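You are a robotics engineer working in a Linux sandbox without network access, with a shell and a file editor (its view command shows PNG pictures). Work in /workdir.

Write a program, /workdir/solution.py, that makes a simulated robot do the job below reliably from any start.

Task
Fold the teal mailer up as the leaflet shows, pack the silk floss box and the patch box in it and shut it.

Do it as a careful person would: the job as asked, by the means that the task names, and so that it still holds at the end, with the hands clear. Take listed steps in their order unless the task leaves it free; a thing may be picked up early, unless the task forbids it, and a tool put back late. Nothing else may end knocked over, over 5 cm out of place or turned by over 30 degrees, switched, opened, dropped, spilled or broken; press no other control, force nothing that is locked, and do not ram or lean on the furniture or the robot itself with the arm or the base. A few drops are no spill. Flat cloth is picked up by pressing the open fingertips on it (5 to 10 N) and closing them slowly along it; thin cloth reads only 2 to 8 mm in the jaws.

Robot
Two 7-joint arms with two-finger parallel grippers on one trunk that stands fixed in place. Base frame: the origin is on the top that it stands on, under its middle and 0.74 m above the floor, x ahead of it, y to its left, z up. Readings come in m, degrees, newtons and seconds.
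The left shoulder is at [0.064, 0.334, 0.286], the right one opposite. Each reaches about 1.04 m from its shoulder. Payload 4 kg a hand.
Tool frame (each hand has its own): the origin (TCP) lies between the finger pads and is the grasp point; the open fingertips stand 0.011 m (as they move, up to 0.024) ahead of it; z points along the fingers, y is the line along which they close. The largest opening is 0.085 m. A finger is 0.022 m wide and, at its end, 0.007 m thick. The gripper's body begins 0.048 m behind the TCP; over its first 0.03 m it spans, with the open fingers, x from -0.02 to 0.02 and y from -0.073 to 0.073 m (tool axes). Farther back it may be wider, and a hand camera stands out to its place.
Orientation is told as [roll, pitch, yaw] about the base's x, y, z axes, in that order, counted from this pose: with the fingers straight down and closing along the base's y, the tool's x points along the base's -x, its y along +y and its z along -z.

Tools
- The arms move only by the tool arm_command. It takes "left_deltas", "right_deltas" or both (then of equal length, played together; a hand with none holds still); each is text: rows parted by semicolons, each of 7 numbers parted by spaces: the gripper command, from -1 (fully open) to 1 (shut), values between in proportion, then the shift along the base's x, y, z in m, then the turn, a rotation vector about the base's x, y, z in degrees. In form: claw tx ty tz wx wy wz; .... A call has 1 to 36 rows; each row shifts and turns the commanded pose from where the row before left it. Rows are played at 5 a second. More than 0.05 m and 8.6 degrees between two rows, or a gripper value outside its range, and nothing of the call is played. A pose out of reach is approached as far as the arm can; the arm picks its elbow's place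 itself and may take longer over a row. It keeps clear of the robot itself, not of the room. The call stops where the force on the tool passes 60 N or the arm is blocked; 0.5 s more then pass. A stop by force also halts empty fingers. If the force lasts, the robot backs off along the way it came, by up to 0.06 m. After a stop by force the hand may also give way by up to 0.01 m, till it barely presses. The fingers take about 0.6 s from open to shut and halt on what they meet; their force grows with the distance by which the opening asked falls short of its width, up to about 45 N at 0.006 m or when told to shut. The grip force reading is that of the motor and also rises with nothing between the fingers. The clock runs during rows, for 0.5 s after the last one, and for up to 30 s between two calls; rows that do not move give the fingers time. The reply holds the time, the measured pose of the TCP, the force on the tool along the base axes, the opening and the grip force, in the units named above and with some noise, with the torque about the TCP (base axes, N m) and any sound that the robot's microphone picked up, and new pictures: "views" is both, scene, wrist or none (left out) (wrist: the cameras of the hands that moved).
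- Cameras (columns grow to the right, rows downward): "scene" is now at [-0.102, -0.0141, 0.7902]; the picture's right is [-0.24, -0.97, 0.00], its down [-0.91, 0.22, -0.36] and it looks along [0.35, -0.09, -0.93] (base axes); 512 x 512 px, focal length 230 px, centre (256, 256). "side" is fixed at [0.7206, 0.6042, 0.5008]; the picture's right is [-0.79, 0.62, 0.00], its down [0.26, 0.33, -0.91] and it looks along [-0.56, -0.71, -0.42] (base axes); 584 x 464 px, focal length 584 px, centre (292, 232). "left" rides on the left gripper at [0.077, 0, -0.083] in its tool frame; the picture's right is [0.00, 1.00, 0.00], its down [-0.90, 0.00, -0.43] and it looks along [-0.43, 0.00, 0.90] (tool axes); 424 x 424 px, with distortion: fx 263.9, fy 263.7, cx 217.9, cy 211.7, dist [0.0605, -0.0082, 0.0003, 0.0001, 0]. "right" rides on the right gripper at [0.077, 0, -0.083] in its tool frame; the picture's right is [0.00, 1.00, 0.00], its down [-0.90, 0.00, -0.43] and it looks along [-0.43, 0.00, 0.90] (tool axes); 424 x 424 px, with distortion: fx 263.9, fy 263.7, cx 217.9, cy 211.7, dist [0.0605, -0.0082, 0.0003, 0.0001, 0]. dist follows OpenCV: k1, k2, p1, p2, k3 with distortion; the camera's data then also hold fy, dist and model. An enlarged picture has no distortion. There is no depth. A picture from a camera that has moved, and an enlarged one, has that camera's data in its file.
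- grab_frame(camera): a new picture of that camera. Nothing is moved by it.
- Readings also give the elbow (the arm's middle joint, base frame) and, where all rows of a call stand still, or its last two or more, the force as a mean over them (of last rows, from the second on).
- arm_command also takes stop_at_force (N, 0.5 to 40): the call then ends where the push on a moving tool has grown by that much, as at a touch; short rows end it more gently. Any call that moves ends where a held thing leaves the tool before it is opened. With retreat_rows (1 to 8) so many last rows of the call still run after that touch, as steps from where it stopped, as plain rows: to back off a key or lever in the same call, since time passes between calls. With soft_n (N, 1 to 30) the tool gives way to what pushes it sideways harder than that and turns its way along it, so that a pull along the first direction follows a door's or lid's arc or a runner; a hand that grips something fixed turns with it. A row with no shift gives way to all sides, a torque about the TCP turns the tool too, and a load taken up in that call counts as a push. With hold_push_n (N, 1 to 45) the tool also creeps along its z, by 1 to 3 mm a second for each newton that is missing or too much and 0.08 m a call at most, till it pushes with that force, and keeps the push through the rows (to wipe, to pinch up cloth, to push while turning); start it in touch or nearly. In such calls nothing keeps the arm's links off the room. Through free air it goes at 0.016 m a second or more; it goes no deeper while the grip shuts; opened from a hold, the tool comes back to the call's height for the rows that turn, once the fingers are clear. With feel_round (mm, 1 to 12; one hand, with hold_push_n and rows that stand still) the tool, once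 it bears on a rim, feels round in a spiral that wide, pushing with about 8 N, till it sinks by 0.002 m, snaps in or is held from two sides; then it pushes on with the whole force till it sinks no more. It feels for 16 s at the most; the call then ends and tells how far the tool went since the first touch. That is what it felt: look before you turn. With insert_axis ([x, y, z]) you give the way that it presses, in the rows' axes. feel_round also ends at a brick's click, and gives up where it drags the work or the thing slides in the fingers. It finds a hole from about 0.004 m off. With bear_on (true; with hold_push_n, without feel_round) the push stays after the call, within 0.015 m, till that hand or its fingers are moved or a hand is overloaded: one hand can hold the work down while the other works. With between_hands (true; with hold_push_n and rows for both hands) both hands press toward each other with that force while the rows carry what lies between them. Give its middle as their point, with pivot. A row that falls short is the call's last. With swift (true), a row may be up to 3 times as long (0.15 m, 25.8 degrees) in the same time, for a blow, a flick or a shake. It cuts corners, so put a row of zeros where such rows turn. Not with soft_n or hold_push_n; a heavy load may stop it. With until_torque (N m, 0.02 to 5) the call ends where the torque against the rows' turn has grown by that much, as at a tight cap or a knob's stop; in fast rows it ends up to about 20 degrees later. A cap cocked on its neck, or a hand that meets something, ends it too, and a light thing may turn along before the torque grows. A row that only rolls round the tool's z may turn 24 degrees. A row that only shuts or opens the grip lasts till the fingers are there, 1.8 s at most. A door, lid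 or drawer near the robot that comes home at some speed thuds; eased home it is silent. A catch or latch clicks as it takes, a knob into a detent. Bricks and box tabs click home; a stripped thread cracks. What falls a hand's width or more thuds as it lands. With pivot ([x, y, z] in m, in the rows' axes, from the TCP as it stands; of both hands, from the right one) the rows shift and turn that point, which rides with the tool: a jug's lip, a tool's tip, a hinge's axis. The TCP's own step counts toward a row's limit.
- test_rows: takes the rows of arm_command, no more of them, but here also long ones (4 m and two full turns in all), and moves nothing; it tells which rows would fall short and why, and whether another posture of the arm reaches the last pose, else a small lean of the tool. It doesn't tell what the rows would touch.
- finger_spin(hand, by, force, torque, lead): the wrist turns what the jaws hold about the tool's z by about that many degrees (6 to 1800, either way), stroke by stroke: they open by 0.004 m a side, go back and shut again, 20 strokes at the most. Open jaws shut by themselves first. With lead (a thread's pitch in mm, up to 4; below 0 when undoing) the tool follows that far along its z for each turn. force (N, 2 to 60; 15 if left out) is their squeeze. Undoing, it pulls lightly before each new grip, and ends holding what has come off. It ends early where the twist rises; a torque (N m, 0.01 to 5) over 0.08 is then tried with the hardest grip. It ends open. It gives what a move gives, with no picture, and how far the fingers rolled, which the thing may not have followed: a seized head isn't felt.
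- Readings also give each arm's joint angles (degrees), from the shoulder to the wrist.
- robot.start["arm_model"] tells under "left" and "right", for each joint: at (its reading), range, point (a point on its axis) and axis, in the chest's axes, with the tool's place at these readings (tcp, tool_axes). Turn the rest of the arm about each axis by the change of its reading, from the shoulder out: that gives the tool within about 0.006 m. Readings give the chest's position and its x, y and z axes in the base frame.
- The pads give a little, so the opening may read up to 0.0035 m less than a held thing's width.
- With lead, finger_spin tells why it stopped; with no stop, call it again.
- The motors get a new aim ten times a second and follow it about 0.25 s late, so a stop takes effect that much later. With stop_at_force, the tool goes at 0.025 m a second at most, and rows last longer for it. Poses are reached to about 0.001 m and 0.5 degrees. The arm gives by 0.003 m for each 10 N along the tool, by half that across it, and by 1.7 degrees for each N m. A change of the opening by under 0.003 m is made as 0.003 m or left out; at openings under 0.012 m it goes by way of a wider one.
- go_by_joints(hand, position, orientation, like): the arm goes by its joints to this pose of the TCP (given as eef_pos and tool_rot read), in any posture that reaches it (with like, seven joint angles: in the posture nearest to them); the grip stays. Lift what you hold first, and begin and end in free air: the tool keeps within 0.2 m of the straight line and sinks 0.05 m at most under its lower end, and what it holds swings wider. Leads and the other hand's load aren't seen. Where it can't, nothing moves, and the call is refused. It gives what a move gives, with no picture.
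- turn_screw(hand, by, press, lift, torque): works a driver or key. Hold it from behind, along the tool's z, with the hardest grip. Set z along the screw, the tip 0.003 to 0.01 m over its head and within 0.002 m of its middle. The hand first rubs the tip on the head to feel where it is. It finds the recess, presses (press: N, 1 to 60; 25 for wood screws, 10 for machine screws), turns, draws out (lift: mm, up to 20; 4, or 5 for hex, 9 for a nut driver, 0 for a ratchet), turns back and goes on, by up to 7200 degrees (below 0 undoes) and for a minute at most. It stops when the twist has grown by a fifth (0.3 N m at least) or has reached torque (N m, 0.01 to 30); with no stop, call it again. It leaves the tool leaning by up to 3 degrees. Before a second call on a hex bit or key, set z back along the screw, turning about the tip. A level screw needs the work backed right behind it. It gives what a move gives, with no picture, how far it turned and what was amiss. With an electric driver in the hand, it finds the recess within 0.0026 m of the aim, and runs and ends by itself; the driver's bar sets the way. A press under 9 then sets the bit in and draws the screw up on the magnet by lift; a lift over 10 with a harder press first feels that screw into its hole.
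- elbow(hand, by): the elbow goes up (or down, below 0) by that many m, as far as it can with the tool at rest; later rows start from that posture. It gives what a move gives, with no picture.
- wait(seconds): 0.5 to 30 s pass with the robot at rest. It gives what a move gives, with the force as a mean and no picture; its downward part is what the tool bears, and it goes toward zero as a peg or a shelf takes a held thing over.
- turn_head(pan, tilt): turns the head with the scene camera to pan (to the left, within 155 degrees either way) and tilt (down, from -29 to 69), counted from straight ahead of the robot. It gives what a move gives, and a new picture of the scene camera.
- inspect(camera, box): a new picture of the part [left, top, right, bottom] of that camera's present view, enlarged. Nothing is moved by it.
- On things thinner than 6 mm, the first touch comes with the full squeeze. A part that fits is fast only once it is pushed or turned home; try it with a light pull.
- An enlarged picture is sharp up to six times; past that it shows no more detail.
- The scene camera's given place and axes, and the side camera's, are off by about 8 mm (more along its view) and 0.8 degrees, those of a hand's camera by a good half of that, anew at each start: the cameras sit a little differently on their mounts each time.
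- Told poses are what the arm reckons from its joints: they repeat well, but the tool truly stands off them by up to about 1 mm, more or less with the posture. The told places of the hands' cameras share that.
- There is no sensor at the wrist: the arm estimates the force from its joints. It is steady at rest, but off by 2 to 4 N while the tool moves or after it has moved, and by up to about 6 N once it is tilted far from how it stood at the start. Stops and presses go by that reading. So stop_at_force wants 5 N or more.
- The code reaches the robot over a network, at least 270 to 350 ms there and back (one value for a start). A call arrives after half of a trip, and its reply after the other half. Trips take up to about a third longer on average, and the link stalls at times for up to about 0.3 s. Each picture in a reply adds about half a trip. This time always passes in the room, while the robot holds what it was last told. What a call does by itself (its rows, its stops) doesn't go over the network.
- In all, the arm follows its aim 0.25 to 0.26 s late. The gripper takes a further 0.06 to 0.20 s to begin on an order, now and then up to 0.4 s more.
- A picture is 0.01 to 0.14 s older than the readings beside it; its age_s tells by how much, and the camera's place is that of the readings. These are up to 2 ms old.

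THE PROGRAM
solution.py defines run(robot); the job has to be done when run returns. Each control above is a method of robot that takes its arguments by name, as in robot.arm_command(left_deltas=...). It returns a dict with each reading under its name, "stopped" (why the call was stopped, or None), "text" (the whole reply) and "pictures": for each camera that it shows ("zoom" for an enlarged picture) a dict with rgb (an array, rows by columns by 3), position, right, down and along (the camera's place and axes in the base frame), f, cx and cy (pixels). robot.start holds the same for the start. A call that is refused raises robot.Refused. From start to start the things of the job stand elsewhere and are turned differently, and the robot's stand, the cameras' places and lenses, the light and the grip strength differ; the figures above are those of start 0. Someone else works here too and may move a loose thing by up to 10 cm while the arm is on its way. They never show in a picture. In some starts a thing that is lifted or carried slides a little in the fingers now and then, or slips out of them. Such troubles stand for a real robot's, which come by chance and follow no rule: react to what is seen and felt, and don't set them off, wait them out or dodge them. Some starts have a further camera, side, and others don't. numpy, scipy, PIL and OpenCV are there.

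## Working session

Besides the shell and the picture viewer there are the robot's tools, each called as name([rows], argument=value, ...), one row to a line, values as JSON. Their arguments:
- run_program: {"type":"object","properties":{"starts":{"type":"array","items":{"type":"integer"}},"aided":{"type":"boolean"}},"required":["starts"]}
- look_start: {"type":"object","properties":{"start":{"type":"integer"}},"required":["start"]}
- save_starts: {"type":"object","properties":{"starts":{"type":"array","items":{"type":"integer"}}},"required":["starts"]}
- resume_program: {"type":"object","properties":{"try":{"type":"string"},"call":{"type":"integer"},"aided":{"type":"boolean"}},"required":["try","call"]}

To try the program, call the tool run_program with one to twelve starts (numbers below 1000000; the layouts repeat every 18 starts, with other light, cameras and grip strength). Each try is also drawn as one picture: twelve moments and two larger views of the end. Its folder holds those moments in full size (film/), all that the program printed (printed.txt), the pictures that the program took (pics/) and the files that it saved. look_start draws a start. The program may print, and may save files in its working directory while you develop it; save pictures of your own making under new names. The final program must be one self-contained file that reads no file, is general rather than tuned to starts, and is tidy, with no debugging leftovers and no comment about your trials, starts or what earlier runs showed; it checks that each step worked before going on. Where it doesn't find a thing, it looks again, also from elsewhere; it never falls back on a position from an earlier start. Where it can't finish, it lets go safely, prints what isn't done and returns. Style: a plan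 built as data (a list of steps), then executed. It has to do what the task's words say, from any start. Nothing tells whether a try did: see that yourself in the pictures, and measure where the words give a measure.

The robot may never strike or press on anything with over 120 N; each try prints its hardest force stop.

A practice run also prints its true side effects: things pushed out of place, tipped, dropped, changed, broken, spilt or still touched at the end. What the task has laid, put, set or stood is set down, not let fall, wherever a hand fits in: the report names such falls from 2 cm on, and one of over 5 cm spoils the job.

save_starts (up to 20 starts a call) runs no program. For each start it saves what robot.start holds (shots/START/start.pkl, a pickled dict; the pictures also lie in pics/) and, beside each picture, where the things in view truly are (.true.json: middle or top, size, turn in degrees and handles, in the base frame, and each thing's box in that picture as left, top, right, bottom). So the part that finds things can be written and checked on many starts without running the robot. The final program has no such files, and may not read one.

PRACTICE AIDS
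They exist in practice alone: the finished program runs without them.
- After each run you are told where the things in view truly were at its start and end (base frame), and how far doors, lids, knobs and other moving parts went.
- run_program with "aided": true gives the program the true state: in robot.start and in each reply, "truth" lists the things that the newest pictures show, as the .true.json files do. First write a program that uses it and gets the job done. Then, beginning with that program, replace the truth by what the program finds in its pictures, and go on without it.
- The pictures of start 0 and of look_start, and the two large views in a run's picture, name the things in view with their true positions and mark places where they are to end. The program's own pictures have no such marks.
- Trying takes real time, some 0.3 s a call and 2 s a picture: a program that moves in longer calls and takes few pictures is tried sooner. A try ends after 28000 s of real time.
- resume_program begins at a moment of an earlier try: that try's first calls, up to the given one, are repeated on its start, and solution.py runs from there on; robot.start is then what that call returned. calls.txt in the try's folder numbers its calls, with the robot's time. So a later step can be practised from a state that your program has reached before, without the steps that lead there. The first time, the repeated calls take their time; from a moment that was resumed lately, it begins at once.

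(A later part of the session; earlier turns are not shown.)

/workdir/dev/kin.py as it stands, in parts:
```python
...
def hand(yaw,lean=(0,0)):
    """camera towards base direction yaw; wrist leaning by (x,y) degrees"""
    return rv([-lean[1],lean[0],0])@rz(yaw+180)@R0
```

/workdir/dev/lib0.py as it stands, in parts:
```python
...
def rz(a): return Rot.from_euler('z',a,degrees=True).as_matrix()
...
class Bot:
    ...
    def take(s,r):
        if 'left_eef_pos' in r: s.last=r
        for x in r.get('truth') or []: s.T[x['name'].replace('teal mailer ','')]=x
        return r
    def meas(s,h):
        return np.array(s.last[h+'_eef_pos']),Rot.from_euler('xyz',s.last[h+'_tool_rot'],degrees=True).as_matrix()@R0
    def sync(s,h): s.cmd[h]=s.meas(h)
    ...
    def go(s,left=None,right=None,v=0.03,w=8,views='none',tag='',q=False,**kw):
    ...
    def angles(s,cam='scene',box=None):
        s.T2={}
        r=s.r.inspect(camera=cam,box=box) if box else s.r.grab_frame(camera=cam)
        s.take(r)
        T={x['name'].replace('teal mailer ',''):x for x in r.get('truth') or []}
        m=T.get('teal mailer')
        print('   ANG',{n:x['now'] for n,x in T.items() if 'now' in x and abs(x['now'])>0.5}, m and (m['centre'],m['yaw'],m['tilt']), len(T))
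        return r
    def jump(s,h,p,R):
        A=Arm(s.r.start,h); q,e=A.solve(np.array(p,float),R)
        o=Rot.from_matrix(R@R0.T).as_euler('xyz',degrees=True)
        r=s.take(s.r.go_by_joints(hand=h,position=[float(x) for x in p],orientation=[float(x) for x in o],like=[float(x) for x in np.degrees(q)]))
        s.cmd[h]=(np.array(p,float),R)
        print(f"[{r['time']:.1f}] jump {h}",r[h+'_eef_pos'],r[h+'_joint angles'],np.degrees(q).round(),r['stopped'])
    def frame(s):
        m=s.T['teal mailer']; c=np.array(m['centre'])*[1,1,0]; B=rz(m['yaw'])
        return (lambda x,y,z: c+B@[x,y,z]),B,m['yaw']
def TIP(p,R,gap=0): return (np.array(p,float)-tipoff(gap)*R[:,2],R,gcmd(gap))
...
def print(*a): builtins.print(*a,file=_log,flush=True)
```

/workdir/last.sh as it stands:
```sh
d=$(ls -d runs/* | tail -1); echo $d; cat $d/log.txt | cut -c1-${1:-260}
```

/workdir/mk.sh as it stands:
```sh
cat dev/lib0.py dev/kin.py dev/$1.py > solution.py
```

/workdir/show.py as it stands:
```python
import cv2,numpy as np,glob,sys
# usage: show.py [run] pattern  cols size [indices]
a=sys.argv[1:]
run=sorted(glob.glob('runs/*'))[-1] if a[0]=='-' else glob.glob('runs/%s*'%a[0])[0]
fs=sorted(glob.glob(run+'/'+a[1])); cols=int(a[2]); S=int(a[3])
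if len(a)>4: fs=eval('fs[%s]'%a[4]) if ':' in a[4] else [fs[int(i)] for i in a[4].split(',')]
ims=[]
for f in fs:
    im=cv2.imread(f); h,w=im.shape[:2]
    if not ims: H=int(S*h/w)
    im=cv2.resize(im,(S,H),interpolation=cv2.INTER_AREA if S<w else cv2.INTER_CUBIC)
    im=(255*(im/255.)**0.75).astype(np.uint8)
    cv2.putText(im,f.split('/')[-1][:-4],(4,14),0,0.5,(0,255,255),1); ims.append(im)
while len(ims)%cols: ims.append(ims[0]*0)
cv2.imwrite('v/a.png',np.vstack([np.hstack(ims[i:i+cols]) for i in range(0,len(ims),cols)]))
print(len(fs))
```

run_program(starts=[4], aided=true)

```text
start 4: the program ran to its end; ended at 128 s after 61 calls; force stops 0; side effects: gift mailer is still touched; picture: runs/010_start4/film.png
truly, at the start (base frame, m): teal mailer middle [0.166, -0.089, 0.002], turned 97.0 degrees; silk floss box middle [0.177, -0.412, 0.008], turned -105.0 degrees; teal mailer inside top [0.162, -0.09, 0.003], turned 97.0 degrees; patch box middle [0.168, 0.343, 0.008], turned -126.0 degrees; teal mailer right front ear middle [0.227, 0.02, 0.002], turned to -0.0 degrees (shut 90.0, open 0.0); teal mailer front wall middle [0.241, -0.08, 0.002], turned to 0.0 degrees (shut 90.0, open 0.0)
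truly, at the end (base frame, m): teal mailer middle [0.163, -0.092, 0.002], turned 95.0 degrees; silk floss box middle [0.177, -0.412, 0.008], turned -105.0 degrees; teal mailer inside top [0.159, -0.093, 0.003], turned 95.0 degrees; patch box middle [0.168, 0.343, 0.008], turned -126.0 degrees; teal mailer right back ear middle [0.08, 0.001, 0.002], turned to 0.1 degrees (shut 90.0, open 0.0); teal mailer right outer wall middle [0.153, 0.019, 0.002], turned to 0.1 degrees (shut 90.0, open 0.0); teal mailer back wall middle [0.087, -0.099, 0.002], turned to 0.1 degrees (shut 90.0, open 0.0); teal mailer front wall middle [0.239, -0.085, 0.002], turned to -0.0 degrees (shut 90.0, open 0.0); teal mailer right wall top middle [0.15, 0.051, 0.002], turned to -0.0 degrees (shut 90.0, open 0.0); teal mailer right front ear middle [0.228, 0.015, 0.002], turned to 0.0 degrees (shut 90.0, open 0.0); teal mailer right inner wall middle [0.147, 0.082, 0.002], turned to -0.0 degrees (shut 90.0, open 0.0); teal mailer right lid wing middle [0.005, -0.014, 0.002], turned to 0.0 degrees (shut 90.0, open 0.0); teal mailer lid middle [0.014, -0.106, 0.002], turned to -0.1 degrees (shut 90.0, open 0.0); teal mailer left front ear middle [0.247, -0.185, 0.002], turned to -0.0 degrees (shut 90.0, open 0.0); teal mailer left back ear middle [0.098, -0.199, 0.002], turned to 0.0 degrees (shut 90.0, open 0.0); teal mailer left outer wall middle [0.174, -0.204, 0.002], turned to 0.0 degrees (shut 90.0, open 0.0)
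truly, parts that move: teal mailer right front ear turns from 90 (shut) to 0 (open) degrees: -0 at the start, -0 to -0 on the way, 0 at the end; teal mailer front wall turns from 90 (shut) to 0 (open) degrees: 0 at the start, 0 to 0.5 on the way, -0 at the end; teal mailer right outer wall turns from 90 (shut) to 0 (open) degrees: -0 at the start, -0 to 0.1 on the way, 0.1 at the end; teal mailer right wall top turns from 90 (shut) to 0 (open) degrees: -0 at the start, -0 to -0 on the way, -0 at the end; teal mailer right inner wall turns from 90 (shut) to 0 (open) degrees: -0 at the start, -0 to -0 on the way, -0 at the end; teal mailer right back ear turns from 90 (shut) to 0 (open) degrees: 0 at the start, 0 to 0.1 on the way, 0.1 at the end; teal mailer back wall turns from 90 (shut) to 0 (open) degrees: -0 at the start, -0 to 0.1 on the way, 0.1 at the end; teal mailer left front ear turns from 90 (shut) to 0 (open) degrees: -0 at the start, -0 to -0 on the way, -0 at the end
```

```bash
cd /workdir; sh last.sh 140
```

```text
runs/010_start4
[18.3] jump left [0.2, 0.0001, 0.1999] [69.7, 7.2, 1.5, 122.3, 2.5, 38.8, -159.8] [  70.    7.    1.  122.    3.   39. -160.] None
[24]  l [ 0.1298 -0.043   0.004 ] e [-0.3  0.   8. ] 0.1 F [-0.5, 4.0, 21.0] 0.0 
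[29.9] jump right [0.3115, -0.0455, 0.1502] [41.1, 25.8, -2.3, 106.2, -7.2, 55.5, -31.9] [ 41.  26.  -3. 106.  -7.  56. -32.] None
[37]  r [ 0.2773 -0.0502 -0.0002] e [1.6 0.1 0.4] 0.4 F [1.2, 0.0, 1.3] 0.0 
[40]  r [ 0.2685 -0.0514  0.0281] e [ 0.9 -0.2  0.2] 0.4 F [0.0, -0.7, -0.3] 0.0 
lean,push,follow,n 0 0.002 0 10
   ANG {} ([0.166, -0.09, 0.002], 97.0, 0) 16
   ANG {} ([0.166, -0.09, 0.002], 97.0, 0) 16
[49]  r [ 0.2771 -0.0504 -0.0005] e [1.5 0.9 0.1] 0.3 F [1.0, -2.0, 1.8] 0.0 
[52]  r [ 0.2672 -0.0516  0.0228] e [1.1 0.9 0.4] 0.1 F [-1.3, 1.7, -2.2] 0.0 
lean,push,follow,n 0 0.002 1 10
   ANG {} ([0.165, -0.09, 0.002], 97.0, 0) 16
   ANG {} ([0.165, -0.09, 0.002], 97.0, 0) 16
[61]  r [ 0.2769 -0.0514  0.0002] e [2.3 0.1 0.4] 0.3 F [2.2, -0.7, -1.9] 0.0 
[64]  r [ 0.2663 -0.0527  0.023 ] e [ 0.7 -0.1  0.1] 0.4 F [0.9, 0.5, -2.1] 0.0 
lean,push,follow,n 2 0.002 1 10
   ANG {} ([0.165, -0.091, 0.002], 97.0, 0) 16
   ANG {} ([0.165, -0.091, 0.002], 97.0, 0) 16
[73]  r [ 0.2765 -0.0515  0.0006] e [1.8 0.9 0.8] 0.4 F [3.4, 1.2, -1.4] 0.0 
[79]  r [ 0.265  -0.0534  0.0232] e [-0.3  0.2  0.4] 0.4 F [-0.7, 0.0, -2.5] 0.0 
lean,push,follow,n 2 0.002 1 25
   ANG {} ([0.165, -0.091, 0.002], 96.0, 0) 16
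   ANG {} ([0.165, -0.091, 0.002], 96.0, 0) 16
[88]  r [ 0.2765 -0.0533 -0.    ] e [1.2 1.  0.2] 0.2 F [2.3, 0.9, -0.6] 0.0 
[91]  r [ 0.2638 -0.0545  0.0226] e [-0.1  0.9 -0.2] 0.3 F [-0.5, 0.1, -0.7] 0.0 
lean,push,follow,n 2 0.0035 1 10
   ANG {} ([0.164, -0.092, 0.002], 96.0, 0) 16
   ANG {} ([0.164, -0.092, 0.002], 96.0, 0) 16
[100]  r [ 0.2762 -0.0548  0.0003] e [1.8 0.3 0.3] 0.5 F [4.5, -0.2, 1.3] 0.0 
[103]  r [ 0.2659 -0.0555  0.0275] e [-0.6  0.5 -1. ] 0.2 F [-1.6, 0.5, -0.9] 0.0 
lean,push,follow,n -3 0.002 0 10
   ANG {} ([0.164, -0.092, 0.002], 95.0, 0) 16
   ANG {} ([0.164, -0.092, 0.002], 95.0, 0) 16
[112]  r [ 0.2758 -0.0567  0.0001] e [0.8 0.3 0.3] 0.5 F [1.9, 0.7, -0.6] 0.0 
[115]  r [ 0.2651 -0.0579  0.0229] e [-0.2  0.1  0. ] 0.3 F [-0.6, -0.3, -1.0] 0.0 
lean,push,follow,n 2 0.001 1 10
   ANG {} ([0.163, -0.092, 0.002], 95.0, 0) 16
   ANG {} ([0.163, -0.092, 0.002], 95.0, 0) 16
[124]  r [ 0.2756 -0.0565  0.0003] e [1.6 0.6 0.5] 0.4 F [3.3, -0.4, -1.0] 0.0 
[126]  r [ 0.2655 -0.0572  0.0287] e [-0.5  0.6  0.4] 0.1 F [-0.7, 0.4, -0.2] 0.0 
lean,push,follow,n 2 0.002 0 5
   ANG {} ([0.163, -0.092, 0.002], 95.0, 0) 16
   ANG {} ([0.163, -0.092, 0.002], 95.0, 0) 16
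```

```bash
cd /workdir; cat > dev/e1.py <<'E'
def run(robot):
    b=Bot(robot); W,B,yaw=b.frame(); box=[180,200,340,330]
    b.go(left=[(None,None,1)]*3,right=[(None,None,1)]*3,q=1)
    R=hand(90,(-6,10))
    b.jump('left',[0.2,0.0,0.2],R)
    b.go(left=[TIP(W(0.05,0.03,0.05),R),TIP(W(0.05,0.03,0.012),R)],q=1)
    b.go(left=[TIP(W(0.05,0.03,-0.004),R)]*3,v=0.002)
    x=0.025
    b.jump('right',W(x,-0.15,0.15),hand(yaw-90,(10,0)))
    for lean,push,follow in ((0,0.002,0),(2,0.002,1),(2,0.0035,1),(0,0.0035,0.5),(2,0.005,1)):
        def T(y,z,l):
            R=rz(yaw-90)@hand(0,(l,0)); s,c=np.sin(np.radians(l)),np.cos(np.radians(l))
            return TIP(W(x,y,z)+B@np.array([0,-0.011*c,-0.011*s]),R,0)
        z0=max(0,0.022*np.sin(np.radians(lean)))-0.0006
        b.go(right=[T(-0.115,0.02,lean)]*2,q=1); b.sync('right')
        b.go(right=[T(-0.115,z0,lean)]*3,v=0.004,q=1)
        y=-0.1045+0.002
        b.go(right=[T(y,z0,lean)]*4,v=0.002)
        e=B.T@(b.meas('right')[0]-b.cmd['right'][0]); y=y+e[1]+push
        print('lean,push,follow',lean,push,follow)
        for a in np.radians(np.arange(0,46,3)):
            r=b.go(right=[T(y+0.057*(1-np.cos(a)),z0+0.057*np.sin(a),lean+follow*np.degrees(a))],v=0.02,q=1)
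            t0=[t['now'] for t in r.get('truth') or [] if 'front wall' in t['name']]
            b.take(robot.inspect(camera='side',box=[215,225,295,305])); th=b.T['front wall']['now']
            print('  %.0f'%np.degrees(a),t0,th,r['right_contact_force'],(B.T@(b.meas('right')[0]-b.cmd['right'][0])*1e3).round(1))
            if a>0.1 and th<1: break
        b.go(right=[T(-0.125,0.025,lean)],q=1)
        b.angles('side',[150,150,450,350]);W,B,yaw=b.frame()
E
sh mk.sh e1
```

```text
(no output)
```

run_program(starts=[4], aided=true)

```text
start 4: the program ran to its end; ended at 113 s after 86 calls; force stops 0; side effects: gift mailer is still touched; picture: runs/011_start4/film.png
truly, at the start (base frame, m): teal mailer middle [0.166, -0.089, 0.002], turned 97.0 degrees; silk floss box middle [0.177, -0.412, 0.008], turned -105.0 degrees; teal mailer inside top [0.162, -0.09, 0.003], turned 97.0 degrees; patch box middle [0.168, 0.343, 0.008], turned -126.0 degrees; teal mailer right front ear middle [0.227, 0.02, 0.002], turned to -0.0 degrees (shut 90.0, open 0.0); teal mailer front wall middle [0.241, -0.08, 0.002], turned to 0.0 degrees (shut 90.0, open 0.0)
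truly, at the end (base frame, m): teal mailer middle [0.163, -0.091, 0.002], turned 96.0 degrees; silk floss box middle [0.177, -0.412, 0.008], turned -105.0 degrees; teal mailer inside top [0.159, -0.092, 0.003], turned 96.0 degrees; patch box middle [0.168, 0.343, 0.008], turned -126.0 degrees; teal mailer right back ear middle [0.079, 0.001, 0.002], turned to 0.1 degrees (shut 90.0, open 0.0); teal mailer right outer wall middle [0.152, 0.02, 0.002], turned to 0.1 degrees (shut 90.0, open 0.0); teal mailer back wall middle [0.087, -0.099, 0.002], turned to 0.1 degrees (shut 90.0, open 0.0); teal mailer front wall middle [0.238, -0.084, 0.002], turned to -0.0 degrees (shut 90.0, open 0.0); teal mailer right wall top middle [0.149, 0.052, 0.002], turned to -0.0 degrees (shut 90.0, open 0.0); teal mailer right front ear middle [0.227, 0.016, 0.002], turned to 0.0 degrees (shut 90.0, open 0.0); teal mailer right inner wall middle [0.146, 0.083, 0.002], turned to -0.0 degrees (shut 90.0, open 0.0); teal mailer right lid wing middle [0.004, -0.014, 0.002], turned to -0.0 degrees (shut 90.0, open 0.0); teal mailer lid middle [0.013, -0.106, 0.002], turned to -0.2 degrees (shut 90.0, open 0.0); teal mailer left front ear middle [0.247, -0.184, 0.002], turned to -0.0 degrees (shut 90.0, open 0.0); teal mailer left back ear middle [0.099, -0.199, 0.002], turned to -0.0 degrees (shut 90.0, open 0.0); teal mailer left outer wall middle [0.174, -0.203, 0.002], turned to 0.0 degrees (shut 90.0, open 0.0)
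truly, parts that move: teal mailer right front ear turns from 90 (shut) to 0 (open) degrees: -0 at the start, -0 to -0 on the way, 0 at the end; teal mailer front wall turns from 90 (shut) to 0 (open) degrees: 0 at the start, 0 to 12.2 on the way, -0 at the end; teal mailer right outer wall turns from 90 (shut) to 0 (open) degrees: -0 at the start, -0 to 0.1 on the way, 0.1 at the end; teal mailer right wall top turns from 90 (shut) to 0 (open) degrees: -0 at the start, -0 to -0 on the way, -0 at the end; teal mailer right inner wall turns from 90 (shut) to 0 (open) degrees: -0 at the start, -0 to -0 on the way, -0 at the end; teal mailer right back ear turns from 90 (shut) to 0 (open) degrees: 0 at the start, 0 to 0.1 on the way, 0.1 at the end; teal mailer back wall turns from 90 (shut) to 0 (open) degrees: -0 at the start, -0 to 0.2 on the way, 0.1 at the end; teal mailer left front ear turns from 90 (shut) to 0 (open) degrees: -0 at the start, -0 to -0 on the way, -0 at the end
```

```bash
cd /workdir; sh last.sh 140
```

```text
runs/011_start4
[18.3] jump left [0.2004, -0.0, 0.1997] [71.5, 7.3, 3.5, 122.2, 2.3, 39.0, -159.6] [  70.    7.    1.  122.    3.   39. -160.] None
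[24]  l [ 0.1302 -0.0433  0.004 ] e [ 0.1 -0.4  8. ] 0.2 F [-0.1, 4.1, 21.1] 0.0 
[29.9] jump right [0.3114, -0.0461, 0.1501] [41.4, 25.9, -2.0, 106.0, -7.0, 55.7, -31.9] [ 41.  26.  -3. 106.  -7.  56. -32.] None
[37]  r [ 0.2771 -0.0497 -0.0001] e [1.4 0.5 0.5] 0.5 F [1.5, 2.1, 0.0] 0.0 
lean,push,follow 0 0.002 0
  0 [0.1] 0.1 [1.5, 1.8, 0.0] [ 0.2 -1.9  0.6]
  3 [2.3] 2.3 [4.6, -0.5, -0.2] [ 0.3 -2.  -0.3]
  6 [5.6] 5.6 [3.7, 0.0, -1.8] [-0.  -1.7  0.1]
  9 [7.6] 7.6 [4.4, -0.9, -2.2] [-0.2 -2.  -0.7]
  12 [-0.0] -0.0 [-1.6, -2.6, -1.2] [ 0.3 -0.  -0.4]
   ANG {} ([0.166, -0.09, 0.002], 97.0, 0) 16
[52]  r [ 0.2769 -0.0513  0.0004] e [1.3 0.1 0.6] 0.1 F [2.4, -0.1, -1.8] 0.0 
lean,push,follow 2 0.002 1
  0 [-0.0] -0.0 [4.4, -0.4, -0.8] [-0.1 -1.9  0.2]
  3 [2.6] 2.6 [2.7, -1.1, -2.8] [ 0.2 -1.8  0.1]
  6 [4.8] 4.8 [4.0, 0.3, -2.9] [ 0.2 -1.6 -0.4]
  9 [7.1] 7.0 [2.5, -0.6, -3.2] [-0.2 -1.7  0.1]
  12 [-0.0] -0.0 [-2.2, 2.5, -2.6] [-0.2  0.6 -0.1]
   ANG {} ([0.165, -0.09, 0.002], 97.0, 0) 16
[68]  r [ 0.2765 -0.0507  0.0002] e [1.8 0.6 0.4] 0.3 F [2.9, 1.2, -1.4] 0.0 
lean,push,follow 2 0.0035 1
  0 [0.4] 0.4 [5.9, -0.5, -1.8] [ 0.4 -3.4  0.7]
  3 [3.1] 3.1 [4.4, 1.2, -1.6] [ 0.6 -2.9  0.4]
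  6 [5.5] 5.5 [5.1, 0.9, -2.5] [ 0.5 -2.8  0.4]
  9 [7.2] 7.2 [4.4, 0.7, -2.5] [ 0.5 -2.7 -0.1]
  12 [-0.0] -0.0 [-0.4, 0.6, -0.6] [0.8 0.3 0. ]
   ANG {} ([0.165, -0.09, 0.002], 96.0, 0) 16
[83]  r [ 0.2765 -0.0532 -0.0001] e [1.  0.1 0.5] 0.4 F [1.3, -0.7, -0.1] 0.0 
lean,push,follow 0 0.0035 0.5
  0 [0.3] 0.4 [3.1, -1.3, -0.2] [-0.1 -3.4  0.8]
  3 [3.4] 3.4 [3.9, 0.5, 0.4] [-0.3 -3.3  0.9]
  6 [5.7] 5.7 [4.5, -1.9, -3.0] [-0.4 -3.1  0.3]
  9 [8.4] 8.4 [4.0, -0.5, -4.0] [-0.4 -2.9  0.9]
  12 [9.2] 9.2 [4.4, -0.1, -1.2] [-0.1 -3.   0.2]
  15 [-0.0] -0.0 [0.1, 0.1, -1.7] [ 0.2  0.1 -0.2]
   ANG {} ([0.164, -0.091, 0.002], 96.0, 0) 16
[100]  r [ 0.2758 -0.0538 -0.0001] e [1.5 0.4 0.1] 0.1 F [3.6, 0.5, 0.2] 0.0 
lean,push,follow 2 0.005 1
  0 [-0.0] -0.0 [9.3, -0.5, -0.4] [ 0.  -4.7  0.2]
  3 [2.3] 2.4 [7.0, -1.3, -0.5] [-0.2 -4.5 -0.4]
  6 [5.4] 5.4 [8.0, -0.1, -2.8] [-0.3 -4.1  0. ]
  9 [7.6] 7.6 [6.8, -0.5, -3.6] [-0.2 -4.1 -0.8]
  12 [9.8] 10.1 [5.5, -0.6, -0.8] [-0.5 -4.1 -1.2]
  15 [12.2] 12.2 [6.3, 0.2, -2.8] [ 0.3 -4.1 -0.6]
  18 [-0.0] -0.0 [-0.2, 1.0, -2.0] [ 0.3 -0.  -1.1]
   ANG {} ([0.163, -0.091, 0.002], 96.0, 0) 16
```

```bash
cd /workdir; cat >> dev/lib0.py <<'E'
SH={'front wall':'F','back wall':'B','lid':'L','tuck flap':'T','left front ear':'lfe','right front ear':'rfe','left back ear':'lbe','right back ear':'rbe','left outer wall':'lO','right outer wall':'rO','left wall top':'lT','right wall top':'rT','left inner wall':'lI','right inner wall':'rI','left lid wing':'lW','right lid wing':'rW'}
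def ang(b):
    m=b.T['teal mailer']
    return ' '.join('%s=%.1f'%(v,b.T[k]['now']) for k,v in SH.items() if k in b.T and abs(b.T[k]['now'])>0.45)+' | %s %s %s'%(m['centre'],m['yaw'],m['tilt'])
E
cat > dev/e3.py <<'E'
def run(robot):
    b=Bot(robot); W,B,yaw=b.frame()
    b.go(left=[(None,None,1)]*3,right=[(None,None,1)]*3,q=1)
    R=hand(-70,(0,-8))
    b.jump('right',[0.22,-0.08,0.2],R)
    b.go(right=[TIP(W(0.0,-0.03,0.05),R),TIP(W(0.0,-0.03,0.012),R)],q=1)
    b.go(right=[TIP(W(0.0,-0.03,-0.004),R)]*3,v=0.002)
    R=rz(yaw+180)@hand(90,(45,0))
    b.jump('left',W(-0.26,0,0.15),R)
    b.go(left=[TIP(W(-0.23,0,-0.012),R)],q=1)
    b.go(left=[TIP(W(-0.18,0,-0.012),R)],v=0.01)
    b.angles('side',[100,200,450,464])
    for top in (20,40,60,80,100,120):
        for a in np.radians(np.arange(0,top+1,10)):
            b.go(left=[TIP(W(-0.083-0.09*np.cos(a),0,0.09*np.sin(a)-0.005),R)],v=0.008,q=1)
        print(top,ang(b),b.last['left_contact_force'],b.last['left_ft_torque'])
        if top>=60: b.angles('side',[100,100,450,464])
        b.go(left=[TIP(W(-0.083-0.09*np.cos(a),0,0.09*np.sin(a)-0.005),R) for a in np.radians(np.arange(top,-1,-10))],v=0.02,q=1)
        print('   back',ang(b))
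    robot.wait(seconds=20); b.angles('side',[100,100,450,464])
E
sh mk.sh e3
```

```text
(no output)
```

run_program(starts=[1], aided=true)

```text
start 1: the program ran to its end; ended at 129 s after 68 calls; force stops 0; side effects: none; picture: runs/012_start1/film.png
truly, at the start (base frame, m): teal mailer middle [0.194, -0.116, 0.002], turned -154.0 degrees; silk floss box middle [0.138, -0.557, 0.008], turned 18.0 degrees; teal mailer inside top [0.196, -0.119, 0.003], turned -154.0 degrees; patch box middle [0.18, 0.09, 0.008], turned 57.0 degrees; teal mailer left inner wall middle [0.351, -0.039, 0.002], turned to -0.0 degrees (shut 90.0, open 0.0); teal mailer left wall top middle [0.323, -0.052, 0.002], turned to -0.0 degrees (shut 90.0, open 0.0); teal mailer left back ear middle [0.317, -0.138, 0.002], turned to 0.0 degrees (shut 90.0, open 0.0); teal mailer left lid wing middle [0.344, -0.21, 0.002], turned to 0.0 degrees (shut 90.0, open 0.0); teal mailer left outer wall middle [0.295, -0.066, 0.002], turned to -0.0 degrees (shut 90.0, open 0.0); teal mailer left front ear middle [0.252, -0.005, 0.002], turned to -0.0 degrees (shut 90.0, open 0.0); teal mailer back wall middle [0.228, -0.184, 0.002], turned to -0.0 degrees (shut 90.0, open 0.0); teal mailer lid middle [0.261, -0.251, 0.002], turned to -0.0 degrees (shut 90.0, open 0.0)
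truly, at the end (base frame, m): teal mailer middle [0.164, -0.136, 0.002], turned -152.0 degrees; silk floss box middle [0.138, -0.557, 0.008], turned 18.0 degrees; teal mailer inside top [0.166, -0.14, 0.003], turned -152.0 degrees; patch box middle [0.18, 0.09, 0.008], turned 57.0 degrees; teal mailer left inner wall middle [0.319, -0.055, 0.002], turned to -0.0 degrees (shut 90.0, open 0.0); teal mailer front wall middle [0.129, -0.069, 0.002], turned to 0.0 degrees (shut 90.0, open 0.0); teal mailer left wall top middle [0.291, -0.069, 0.002], turned to 0.1 degrees (shut 90.0, open 0.0); teal mailer left front ear middle [0.218, -0.023, 0.002], turned to 0.0 degrees (shut 90.0, open 0.0); teal mailer left outer wall middle [0.263, -0.084, 0.002], turned to 0.1 degrees (shut 90.0, open 0.0); teal mailer back wall middle [0.2, -0.203, 0.002], turned to -0.0 degrees (shut 90.0, open 0.0); teal mailer left back ear middle [0.288, -0.155, 0.002], turned to 0.0 degrees (shut 90.0, open 0.0); teal mailer right front ear middle [0.041, -0.117, 0.002], turned to 0.0 degrees (shut 90.0, open 0.0); teal mailer right outer wall middle [0.065, -0.188, 0.002], turned to 0.0 degrees (shut 90.0, open 0.0); teal mailer right back ear middle [0.11, -0.249, 0.002], turned to 0.0 degrees (shut 90.0, open 0.0); teal mailer right wall top middle [0.037, -0.203, 0.002], turned to 0.0 degrees (shut 90.0, open 0.0); teal mailer lid middle [0.234, -0.269, 0.002], turned to 0.0 degrees (shut 90.0, open 0.0)
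truly, parts that move: teal mailer left inner wall turns from 90 (shut) to 0 (open) degrees: -0 at the start, -0 to -0 on the way, -0 at the end; teal mailer left wall top turns from 90 (shut) to 0 (open) degrees: -0 at the start, -0 to 0.1 on the way, 0.1 at the end; teal mailer left back ear turns from 90 (shut) to 0 (open) degrees: 0 at the start, 0 to 0 on the way, 0 at the end; teal mailer left lid wing turns from 90 (shut) to 0 (open) degrees: 0 at the start, 0 to 0 on the way, 0 at the end; teal mailer left outer wall turns from 90 (shut) to 0 (open) degrees: -0 at the start, -0 to 0.5 on the way, 0.1 at the end; teal mailer left front ear turns from 90 (shut) to 0 (open) degrees: -0 at the start, -0 to -0 on the way, 0 at the end; teal mailer back wall turns from 90 (shut) to 0 (open) degrees: -0 at the start, -0 to -0 on the way, -0 at the end; teal mailer lid turns from 90 (shut) to 0 (open) degrees: -0 at the start, -0 to -0 on the way, 0 at the end
```

```bash
cd /workdir; sh last.sh 200; python3 show.py - 'pics/*zoom.png' 3 400
```

```text
runs/012_start1
[9.0] jump right [0.2198, -0.08, 0.2001] [50.5, 2.5, -1.8, 126.9, -6.7, 44.4, -117.6] [  52.    3.    0.  127.   -7.   44. -117.] None
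    ['right hand out of reach, approached as far as the arm can: row 7 (row 7: joint 4 at its end (1 is at the shoulder); short by 0.018 m and 0.0 degrees)']
[15]  r [ 0.1821 -0.0874  0.0149] e [ 1.4  1.8 18.9] 0.5 F [1.4, -0.7, 2.1] 0.0 
[29.8] jump left [0.4273, -0.0018, 0.1495] [15.6, 55.6, -14.9, 66.2, -22.4, 88.5, -136.3] [  16.   56.  -15.   66.  -23.   89. -137.] None
[34]  l [ 0.3554 -0.0371 -0.0122] e [-0.3  0.  -0.2] 0.2 F [-1.6, -0.3, -0.4] 0.0 
   ANG {} ([0.171, -0.132, 0.002], -153.0, 0) 16
20 lO=0.5 | [0.164, -0.136, 0.002] -152.0 0 [-0.7, -1.6, 0.1] [0.16, 0.05, -0.07]
   back  | [0.164, -0.136, 0.002] -152.0 0
40  | [0.164, -0.136, 0.002] -152.0 0 [0.0, -2.5, -0.6] [0.22, 0.27, -0.14]
   back  | [0.164, -0.136, 0.002] -152.0 0
60  | [0.164, -0.136, 0.002] -152.0 0 [-0.5, -2.6, -1.2] [0.14, 0.23, -0.25]
   ANG {} ([0.164, -0.136, 0.002], -152.0, 0) 16
   back  | [0.164, -0.136, 0.002] -152.0 0
80  | [0.164, -0.136, 0.002] -152.0 0 [-0.5, -0.6, 0.6] [0.12, 0.12, 0.03]
   ANG {} ([0.164, -0.136, 0.002], -152.0, 0) 16
   back  | [0.164, -0.136, 0.002] -152.0 0
100  | [0.164, -0.136, 0.002] -152.0 0 [0.2, -1.4, -0.1] [0.15, 0.29, -0.08]
   ANG {} ([0.164, -0.136, 0.002], -152.0, 0) 16
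   back  | [0.164, -0.136, 0.002] -152.0 0
120  | [0.164, -0.136, 0.002] -152.0 0 [9.6, 1.6, -0.4] [0.16, 0.14, -0.19]
   ANG {} ([0.164, -0.136, 0.002], -152.0, 0) 16
   back  | [0.164, -0.136, 0.002] -152.0 0
   ANG {} ([0.164, -0.136, 0.002], -152.0, 0) 16
6
```

View /workdir/v/a.png

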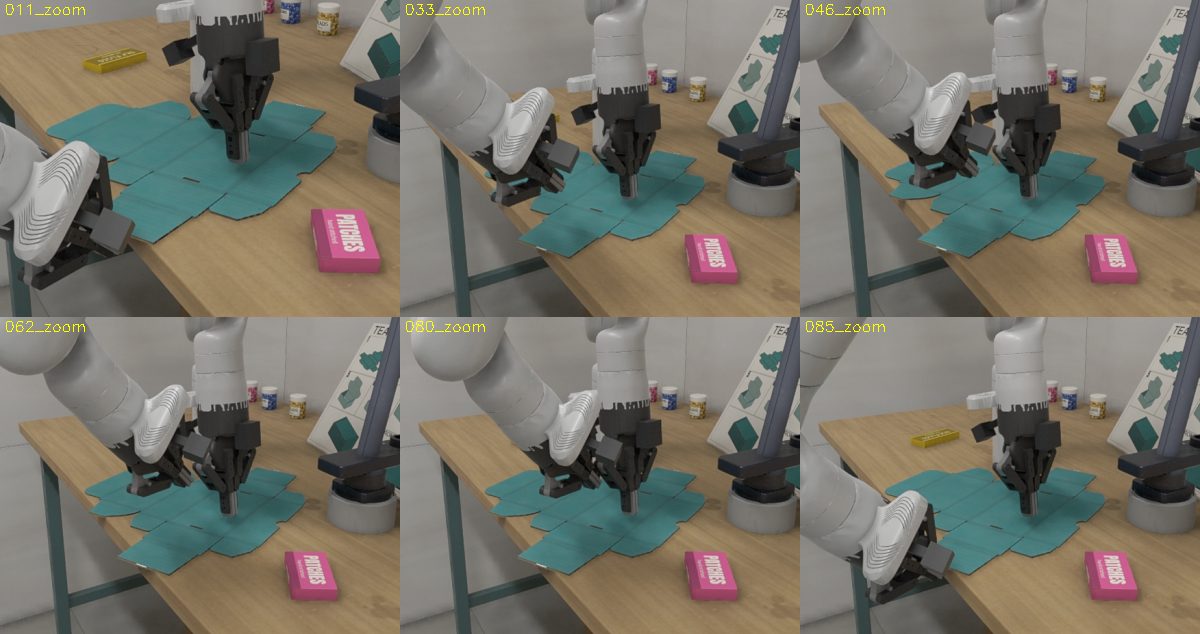

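```bash
cd /workdir; cat > dev/e3.py <<'E'
def run(robot):
    b=Bot(robot); W,B,yaw=b.frame()
    b.go(left=[(None,None,1)]*3,right=[(None,None,1)]*3,q=1)
    R=hand(100,(-3,5))
    b.jump('left',[0.18,-0.08,0.2],R)
    b.go(left=[TIP(W(0.05,-0.02,0.05),R),TIP(W(0.05,-0.02,0.012),R)],q=1)
    b.go(left=[TIP(W(0.05,-0.02,-0.004),R)]*3,v=0.002)
    R=rz(yaw+180)@hand(0,(65,0))
    b.jump('right',W(-0.26,0,0.15),R)
    b.go(right=[TIP(W(-0.23,0,-0.04),R)],q=1)
    b.go(right=[TIP(W(-0.185,0,-0.04),R)],v=0.01)
    b.angles('side',[100,200,450,464])
    for top in (20,40,60,80,100,120):
        for a in np.radians(np.arange(0,top+1,10)):
            b.go(right=[TIP(W(-0.083-0.10*np.cos(a),0,0.10*np.sin(a)-0.015),R)],v=0.008,q=1)
        print(top,ang(b),b.last['right_contact_force'],b.last['right_ft_torque'])
        if top>=60: b.angles('side',[100,100,450,464])
        b.go(right=[TIP(W(-0.083-0.10*np.cos(a),0,0.10*np.sin(a)-0.015),R) for a in np.radians(np.arange(top,-1,-10))],v=0.02,q=1)
        print('   back',ang(b),b.last['right_contact_force'])
    b.take(robot.wait(seconds=20)); print(ang(b)); b.angles('side',[100,100,450,464])
E
sh mk.sh e3
```

```text
(no output)
```

run_program(starts=[1], aided=true)

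```text
start 1: the program crashed; ended at 24 s after 5 calls; force stops 0; side effects: gift mailer is still touched; picture: runs/013_start1/film.png
truly, at the start (base frame, m): teal mailer middle [0.194, -0.116, 0.002], turned -154.0 degrees; silk floss box middle [0.138, -0.557, 0.008], turned 18.0 degrees; teal mailer inside top [0.196, -0.119, 0.003], turned -154.0 degrees; patch box middle [0.18, 0.09, 0.008], turned 57.0 degrees; teal mailer left inner wall middle [0.351, -0.039, 0.002], turned to -0.0 degrees (shut 90.0, open 0.0); teal mailer left wall top middle [0.323, -0.052, 0.002], turned to -0.0 degrees (shut 90.0, open 0.0); teal mailer left back ear middle [0.317, -0.138, 0.002], turned to 0.0 degrees (shut 90.0, open 0.0); teal mailer left lid wing middle [0.344, -0.21, 0.002], turned to 0.0 degrees (shut 90.0, open 0.0); teal mailer left outer wall middle [0.295, -0.066, 0.002], turned to -0.0 degrees (shut 90.0, open 0.0); teal mailer left front ear middle [0.252, -0.005, 0.002], turned to -0.0 degrees (shut 90.0, open 0.0); teal mailer back wall middle [0.228, -0.184, 0.002], turned to -0.0 degrees (shut 90.0, open 0.0); teal mailer lid middle [0.261, -0.251, 0.002], turned to -0.0 degrees (shut 90.0, open 0.0)
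truly, at the end (base frame, m): teal mailer middle [0.194, -0.116, 0.002], turned -154.0 degrees; silk floss box middle [0.138, -0.557, 0.008], turned 18.0 degrees; teal mailer inside top [0.196, -0.119, 0.003], turned -154.0 degrees; patch box middle [0.18, 0.09, 0.008], turned 57.0 degrees; teal mailer right outer wall middle [0.094, -0.165, 0.002], turned to 0.0 degrees (shut 90.0, open 0.0); teal mailer right front ear middle [0.071, -0.093, 0.002], turned to 0.0 degrees (shut 90.0, open 0.0); teal mailer front wall middle [0.161, -0.048, 0.002], turned to 0.0 degrees (shut 90.0, open 0.0); teal mailer right wall top middle [0.065, -0.179, 0.002], turned to -0.0 degrees (shut 90.0, open 0.0); teal mailer right back ear middle [0.137, -0.227, 0.002], turned to 0.0 degrees (shut 90.0, open 0.0); teal mailer back wall middle [0.228, -0.184, 0.002], turned to -0.0 degrees (shut 90.0, open 0.0); teal mailer right inner wall middle [0.037, -0.193, 0.002], turned to -0.0 degrees (shut 90.0, open 0.0); teal mailer left front ear middle [0.252, -0.005, 0.002], turned to 0.0 degrees (shut 90.0, open 0.0); teal mailer left outer wall middle [0.295, -0.066, 0.002], turned to 0.0 degrees (shut 90.0, open 0.0); teal mailer right lid wing middle [0.178, -0.292, 0.002], turned to -0.0 degrees (shut 90.0, open 0.0); teal mailer left back ear middle [0.317, -0.138, 0.002], turned to -0.0 degrees (shut 90.0, open 0.0); teal mailer lid middle [0.261, -0.251, 0.002], turned to -0.0 degrees (shut 90.0, open 0.0)
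truly, parts that move: teal mailer left inner wall turns from 90 (shut) to 0 (open) degrees: -0 at the start, -0 to -0 on the way, -0 at the end; teal mailer left wall top turns from 90 (shut) to 0 (open) degrees: -0 at the start, -0 to -0 on the way, -0 at the end; teal mailer left back ear turns from 90 (shut) to 0 (open) degrees: 0 at the start, 0 to 0 on the way, -0 at the end; teal mailer left lid wing turns from 90 (shut) to 0 (open) degrees: 0 at the start, 0 to 0 on the way, 0 at the end; teal mailer left outer wall turns from 90 (shut) to 0 (open) degrees: -0 at the start, -0 to -0 on the way, 0 at the end; teal mailer left front ear turns from 90 (shut) to 0 (open) degrees: -0 at the start, -0 to -0 on the way, 0 at the end; teal mailer back wall turns from 90 (shut) to 0 (open) degrees: -0 at the start, -0 to -0 on the way, -0 at the end; teal mailer lid turns from 90 (shut) to 0 (open) degrees: -0 at the start, -0 to -0 on the way, -0 at the end
Traceback (most recent call last):
  File "solution.py", line 123, in run
    b.jump('right',W(-0.26,0,0.15),R)
    ~~~~~~^^^^^^^^^^^^^^^^^^^^^^^^^^^
  File "solution.py", line 62, in jump
    r=s.take(s.r.go_by_joints(hand=h,position=[float(x) for x in p],orientation=[float(x) for x in o],like=[float(x) for x in np.degrees(q)]))
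             ~~~~~~~~~~~~~~~~^^^^^^^^^^^^^^^^^^^^^^^^^^^^^^^^^^^^^^^^^^^^^^^^^^^^^^^^^^^^^^^^^^^^^^^^^^^^^^^^^^^^^^^^^^^^^^^^^^^^^^^^^^^^^^^^
Refused: it found no way there; nothing moved
```

```bash
cd /workdir; sh last.sh 200 | grep -v ANG; python3 show.py - 'pics/*zoom.png' 3 400
```

```text
runs/013_start1
[19.0] jump left [0.1798, -0.0795, 0.2003] [75.9, 18.7, 1.5, 105.3, 1.5, 50.2, -175.2] [  76.   19.    1.  105.    1.   50. -175.] None
[24]  l [ 0.1399 -0.1202  0.0034] e [-0.4 -0.3  7.4] 0.1 F [-0.3, 2.4, 15.7] 0.0 Traceback (most recent call last):
  File "/workdir/show.py", line 15, in <module>
    cv2.imwrite('v/a.png',np.vstack([np.hstack(ims[i:i+cols]) for i in range(0,len(ims),cols)]))
                          ~~~~~~~~~^^^^^^^^^^^^^^^^^^^^^^^^^^^^^^^^^^^^^^^^^^^^^^^^^^^^^^^^^^^^
    return _nx.concatenate(arrs, 0, dtype=dtype, casting=casting)
           ~~~~~~~~~~~~~~~^^^^^^^^^^^^^^^^^^^^^^^^^^^^^^^^^^^^^^^
ValueError: need at least one array to concatenate
```

View /workdir/v/a.png

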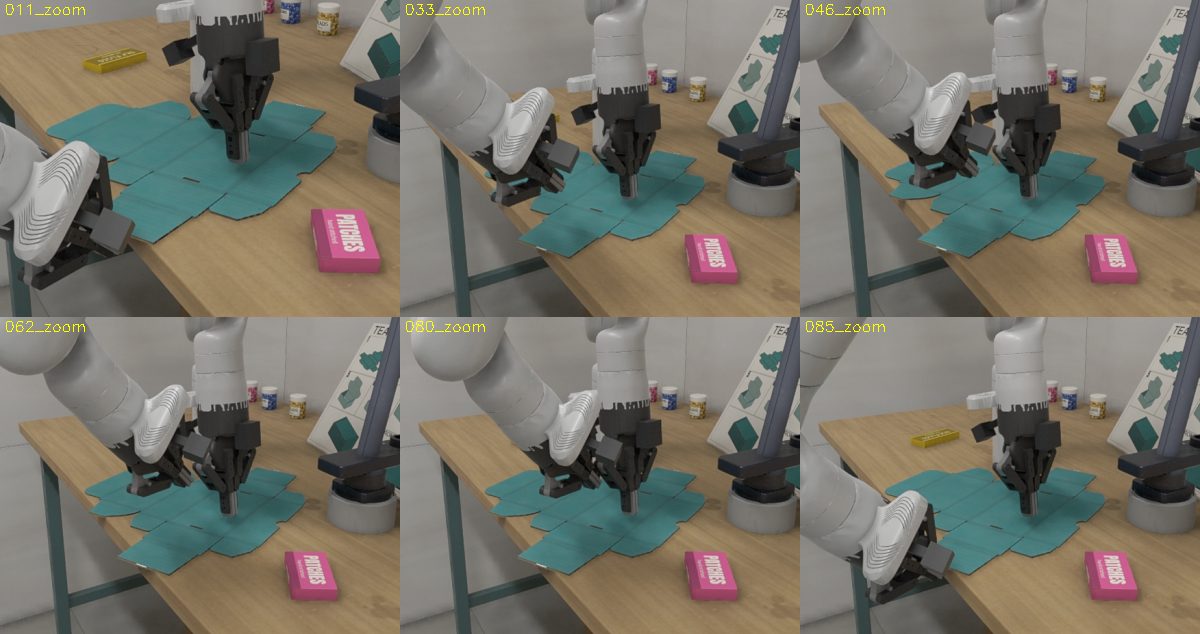

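```bash
cd /workdir; python3 - <<'E'
s=open('dev/e3.py').read()
s=s.replace("R=rz(yaw+180)@hand(0,(65,0))\n    b.jump('right',W(-0.26,0,0.15),R)","R=rz(yaw+180)@hand(0,(52,0))\n    b.jump('right',[0.5,-0.3,0.25],hand(0,(20,0)))\n    b.go(right=[TIP(W(-0.26,0,0.1),R)])")
open('dev/e3.py','w').write(s)
E
sh mk.sh e3
```

```text
(no output)
```

run_program(starts=[1], aided=true)

```text
start 1: the program ran to its end; ended at 139 s after 69 calls; force stops 0; side effects: gift mailer is still touched; picture: runs/014_start1/film.png
truly, at the start (base frame, m): teal mailer middle [0.194, -0.116, 0.002], turned -154.0 degrees; silk floss box middle [0.138, -0.557, 0.008], turned 18.0 degrees; teal mailer inside top [0.196, -0.119, 0.003], turned -154.0 degrees; patch box middle [0.18, 0.09, 0.008], turned 57.0 degrees; teal mailer left inner wall middle [0.351, -0.039, 0.002], turned to -0.0 degrees (shut 90.0, open 0.0); teal mailer left wall top middle [0.323, -0.052, 0.002], turned to -0.0 degrees (shut 90.0, open 0.0); teal mailer left back ear middle [0.317, -0.138, 0.002], turned to 0.0 degrees (shut 90.0, open 0.0); teal mailer left lid wing middle [0.344, -0.21, 0.002], turned to 0.0 degrees (shut 90.0, open 0.0); teal mailer left outer wall middle [0.295, -0.066, 0.002], turned to -0.0 degrees (shut 90.0, open 0.0); teal mailer left front ear middle [0.252, -0.005, 0.002], turned to -0.0 degrees (shut 90.0, open 0.0); teal mailer back wall middle [0.228, -0.184, 0.002], turned to -0.0 degrees (shut 90.0, open 0.0); teal mailer lid middle [0.261, -0.251, 0.002], turned to -0.0 degrees (shut 90.0, open 0.0)
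truly, at the end (base frame, m): teal mailer middle [0.195, -0.118, 0.002], turned -154.0 degrees; silk floss box middle [0.138, -0.557, 0.008], turned 18.0 degrees; teal mailer inside top [0.196, -0.121, 0.003], turned -154.0 degrees; patch box middle [0.18, 0.09, 0.008], turned 57.0 degrees; teal mailer right outer wall middle [0.094, -0.167, 0.002], turned to 0.0 degrees (shut 90.0, open 0.0); teal mailer right front ear middle [0.072, -0.095, 0.002], turned to 0.0 degrees (shut 90.0, open 0.0); teal mailer front wall middle [0.161, -0.05, 0.002], turned to 0.1 degrees (shut 90.0, open 0.0); teal mailer left inner wall middle [0.351, -0.04, 0.002], turned to -0.0 degrees (shut 90.0, open 0.0); teal mailer left back ear middle [0.318, -0.14, 0.002], turned to -0.0 degrees (shut 90.0, open 0.0); teal mailer left wall top middle [0.323, -0.054, 0.002], turned to -0.0 degrees (shut 90.0, open 0.0); teal mailer right wall top middle [0.066, -0.182, 0.002], turned to -0.0 degrees (shut 90.0, open 0.0); teal mailer left outer wall middle [0.295, -0.068, 0.002], turned to 0.0 degrees (shut 90.0, open 0.0); teal mailer right back ear middle [0.138, -0.229, 0.002], turned to 0.0 degrees (shut 90.0, open 0.0); teal mailer back wall middle [0.228, -0.186, 0.002], turned to -0.0 degrees (shut 90.0, open 0.0); teal mailer left lid wing middle [0.344, -0.211, 0.002], turned to -0.0 degrees (shut 90.0, open 0.0); teal mailer right inner wall middle [0.038, -0.195, 0.002], turned to -0.0 degrees (shut 90.0, open 0.0)
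truly, parts that move: teal mailer left inner wall turns from 90 (shut) to 0 (open) degrees: -0 at the start, -0 to -0 on the way, -0 at the end; teal mailer left wall top turns from 90 (shut) to 0 (open) degrees: -0 at the start, -0 to -0 on the way, -0 at the end; teal mailer left back ear turns from 90 (shut) to 0 (open) degrees: 0 at the start, 0 to 0 on the way, -0 at the end; teal mailer left lid wing turns from 90 (shut) to 0 (open) degrees: 0 at the start, 0 to 0 on the way, -0 at the end; teal mailer left outer wall turns from 90 (shut) to 0 (open) degrees: -0 at the start, -0 to -0 on the way, 0 at the end; teal mailer left front ear turns from 90 (shut) to 0 (open) degrees: -0 at the start, -0 to -0 on the way, 0 at the end; teal mailer back wall turns from 90 (shut) to 0 (open) degrees: -0 at the start, -0 to -0 on the way, -0 at the end; teal mailer lid turns from 90 (shut) to 0 (open) degrees: -0 at the start, -0 to -0 on the way, -0 at the end
```

```bash
cd /workdir; sh last.sh 200 | grep -v ANG; python3 show.py - 'pics/*zoom.png' 3 400
```

```text
runs/014_start1
[19.0] jump left [0.1799, -0.0798, 0.2] [76.2, 18.9, 1.9, 105.1, 1.3, 50.5, -174.9] [  76.   19.    1.  105.    1.   50. -175.] None
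[24]  l [ 0.1404 -0.1195  0.0033] e [0.2 0.3 7.3] 0.4 F [0.0, 2.8, 16.8] 0.0 
[29.4] jump right [0.5004, -0.2997, 0.2501] [3.0, 35.6, -0.3, 70.5, -0.8, 93.9, -3.1] [ 3. 36.  0. 71. -1. 94. -3.] None
[32]  r [ 0.4425 -0.0752  0.1309] e [ 13.3 -75.5  33.5] 10.3 F [2.9, 0.5, 1.2] 0.0 
    ['right hand out of reach, approached as far as the arm can: row 10 (row 10: joint 6 at its end (1 is at the shoulder); short by 0.027 m and 4.0 degrees)']
[36]  r [ 0.3755 -0.1077 -0.0088] e [ 13.8 -75.3  33.8] 10.5 F [1.7, 1.8, 1.0] 0.0 
20  | [0.194, -0.116, 0.002] -154.0 0 [1.4, -1.2, -1.1] [0.04, 0.34, -0.46]
   back  | [0.194, -0.117, 0.002] -154.0 0 [2.7, -1.4, 1.6]
40  | [0.194, -0.117, 0.002] -154.0 0 [2.4, 1.2, -0.4] [-0.03, 0.24, -0.22]
   back  | [0.194, -0.117, 0.002] -154.0 0 [2.1, -1.3, 2.7]
60  | [0.194, -0.117, 0.002] -154.0 0 [1.5, 0.3, 1.0] [-0.05, -0.08, -0.13]
   back  | [0.194, -0.117, 0.002] -154.0 0 [3.1, 1.4, 0.9]
80  | [0.194, -0.117, 0.002] -154.0 0 [2.4, -0.5, 0.6] [0.19, 0.4, -0.24]
   back  | [0.194, -0.117, 0.002] -154.0 0 [1.9, 0.8, 2.8]
100  | [0.195, -0.117, 0.002] -154.0 0 [2.3, 0.6, 0.6] [0.08, 0.34, -0.19]
   back  | [0.195, -0.117, 0.002] -154.0 0 [2.5, 0.4, -0.5]
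120  | [0.195, -0.117, 0.002] -154.0 0 [1.3, -0.4, 0.3] [0.18, 0.23, -0.25]
   back  | [0.195, -0.117, 0.002] -154.0 0 [1.6, -0.2, 3.0]
 | [0.195, -0.118, 0.002] -154.0 0
6
```

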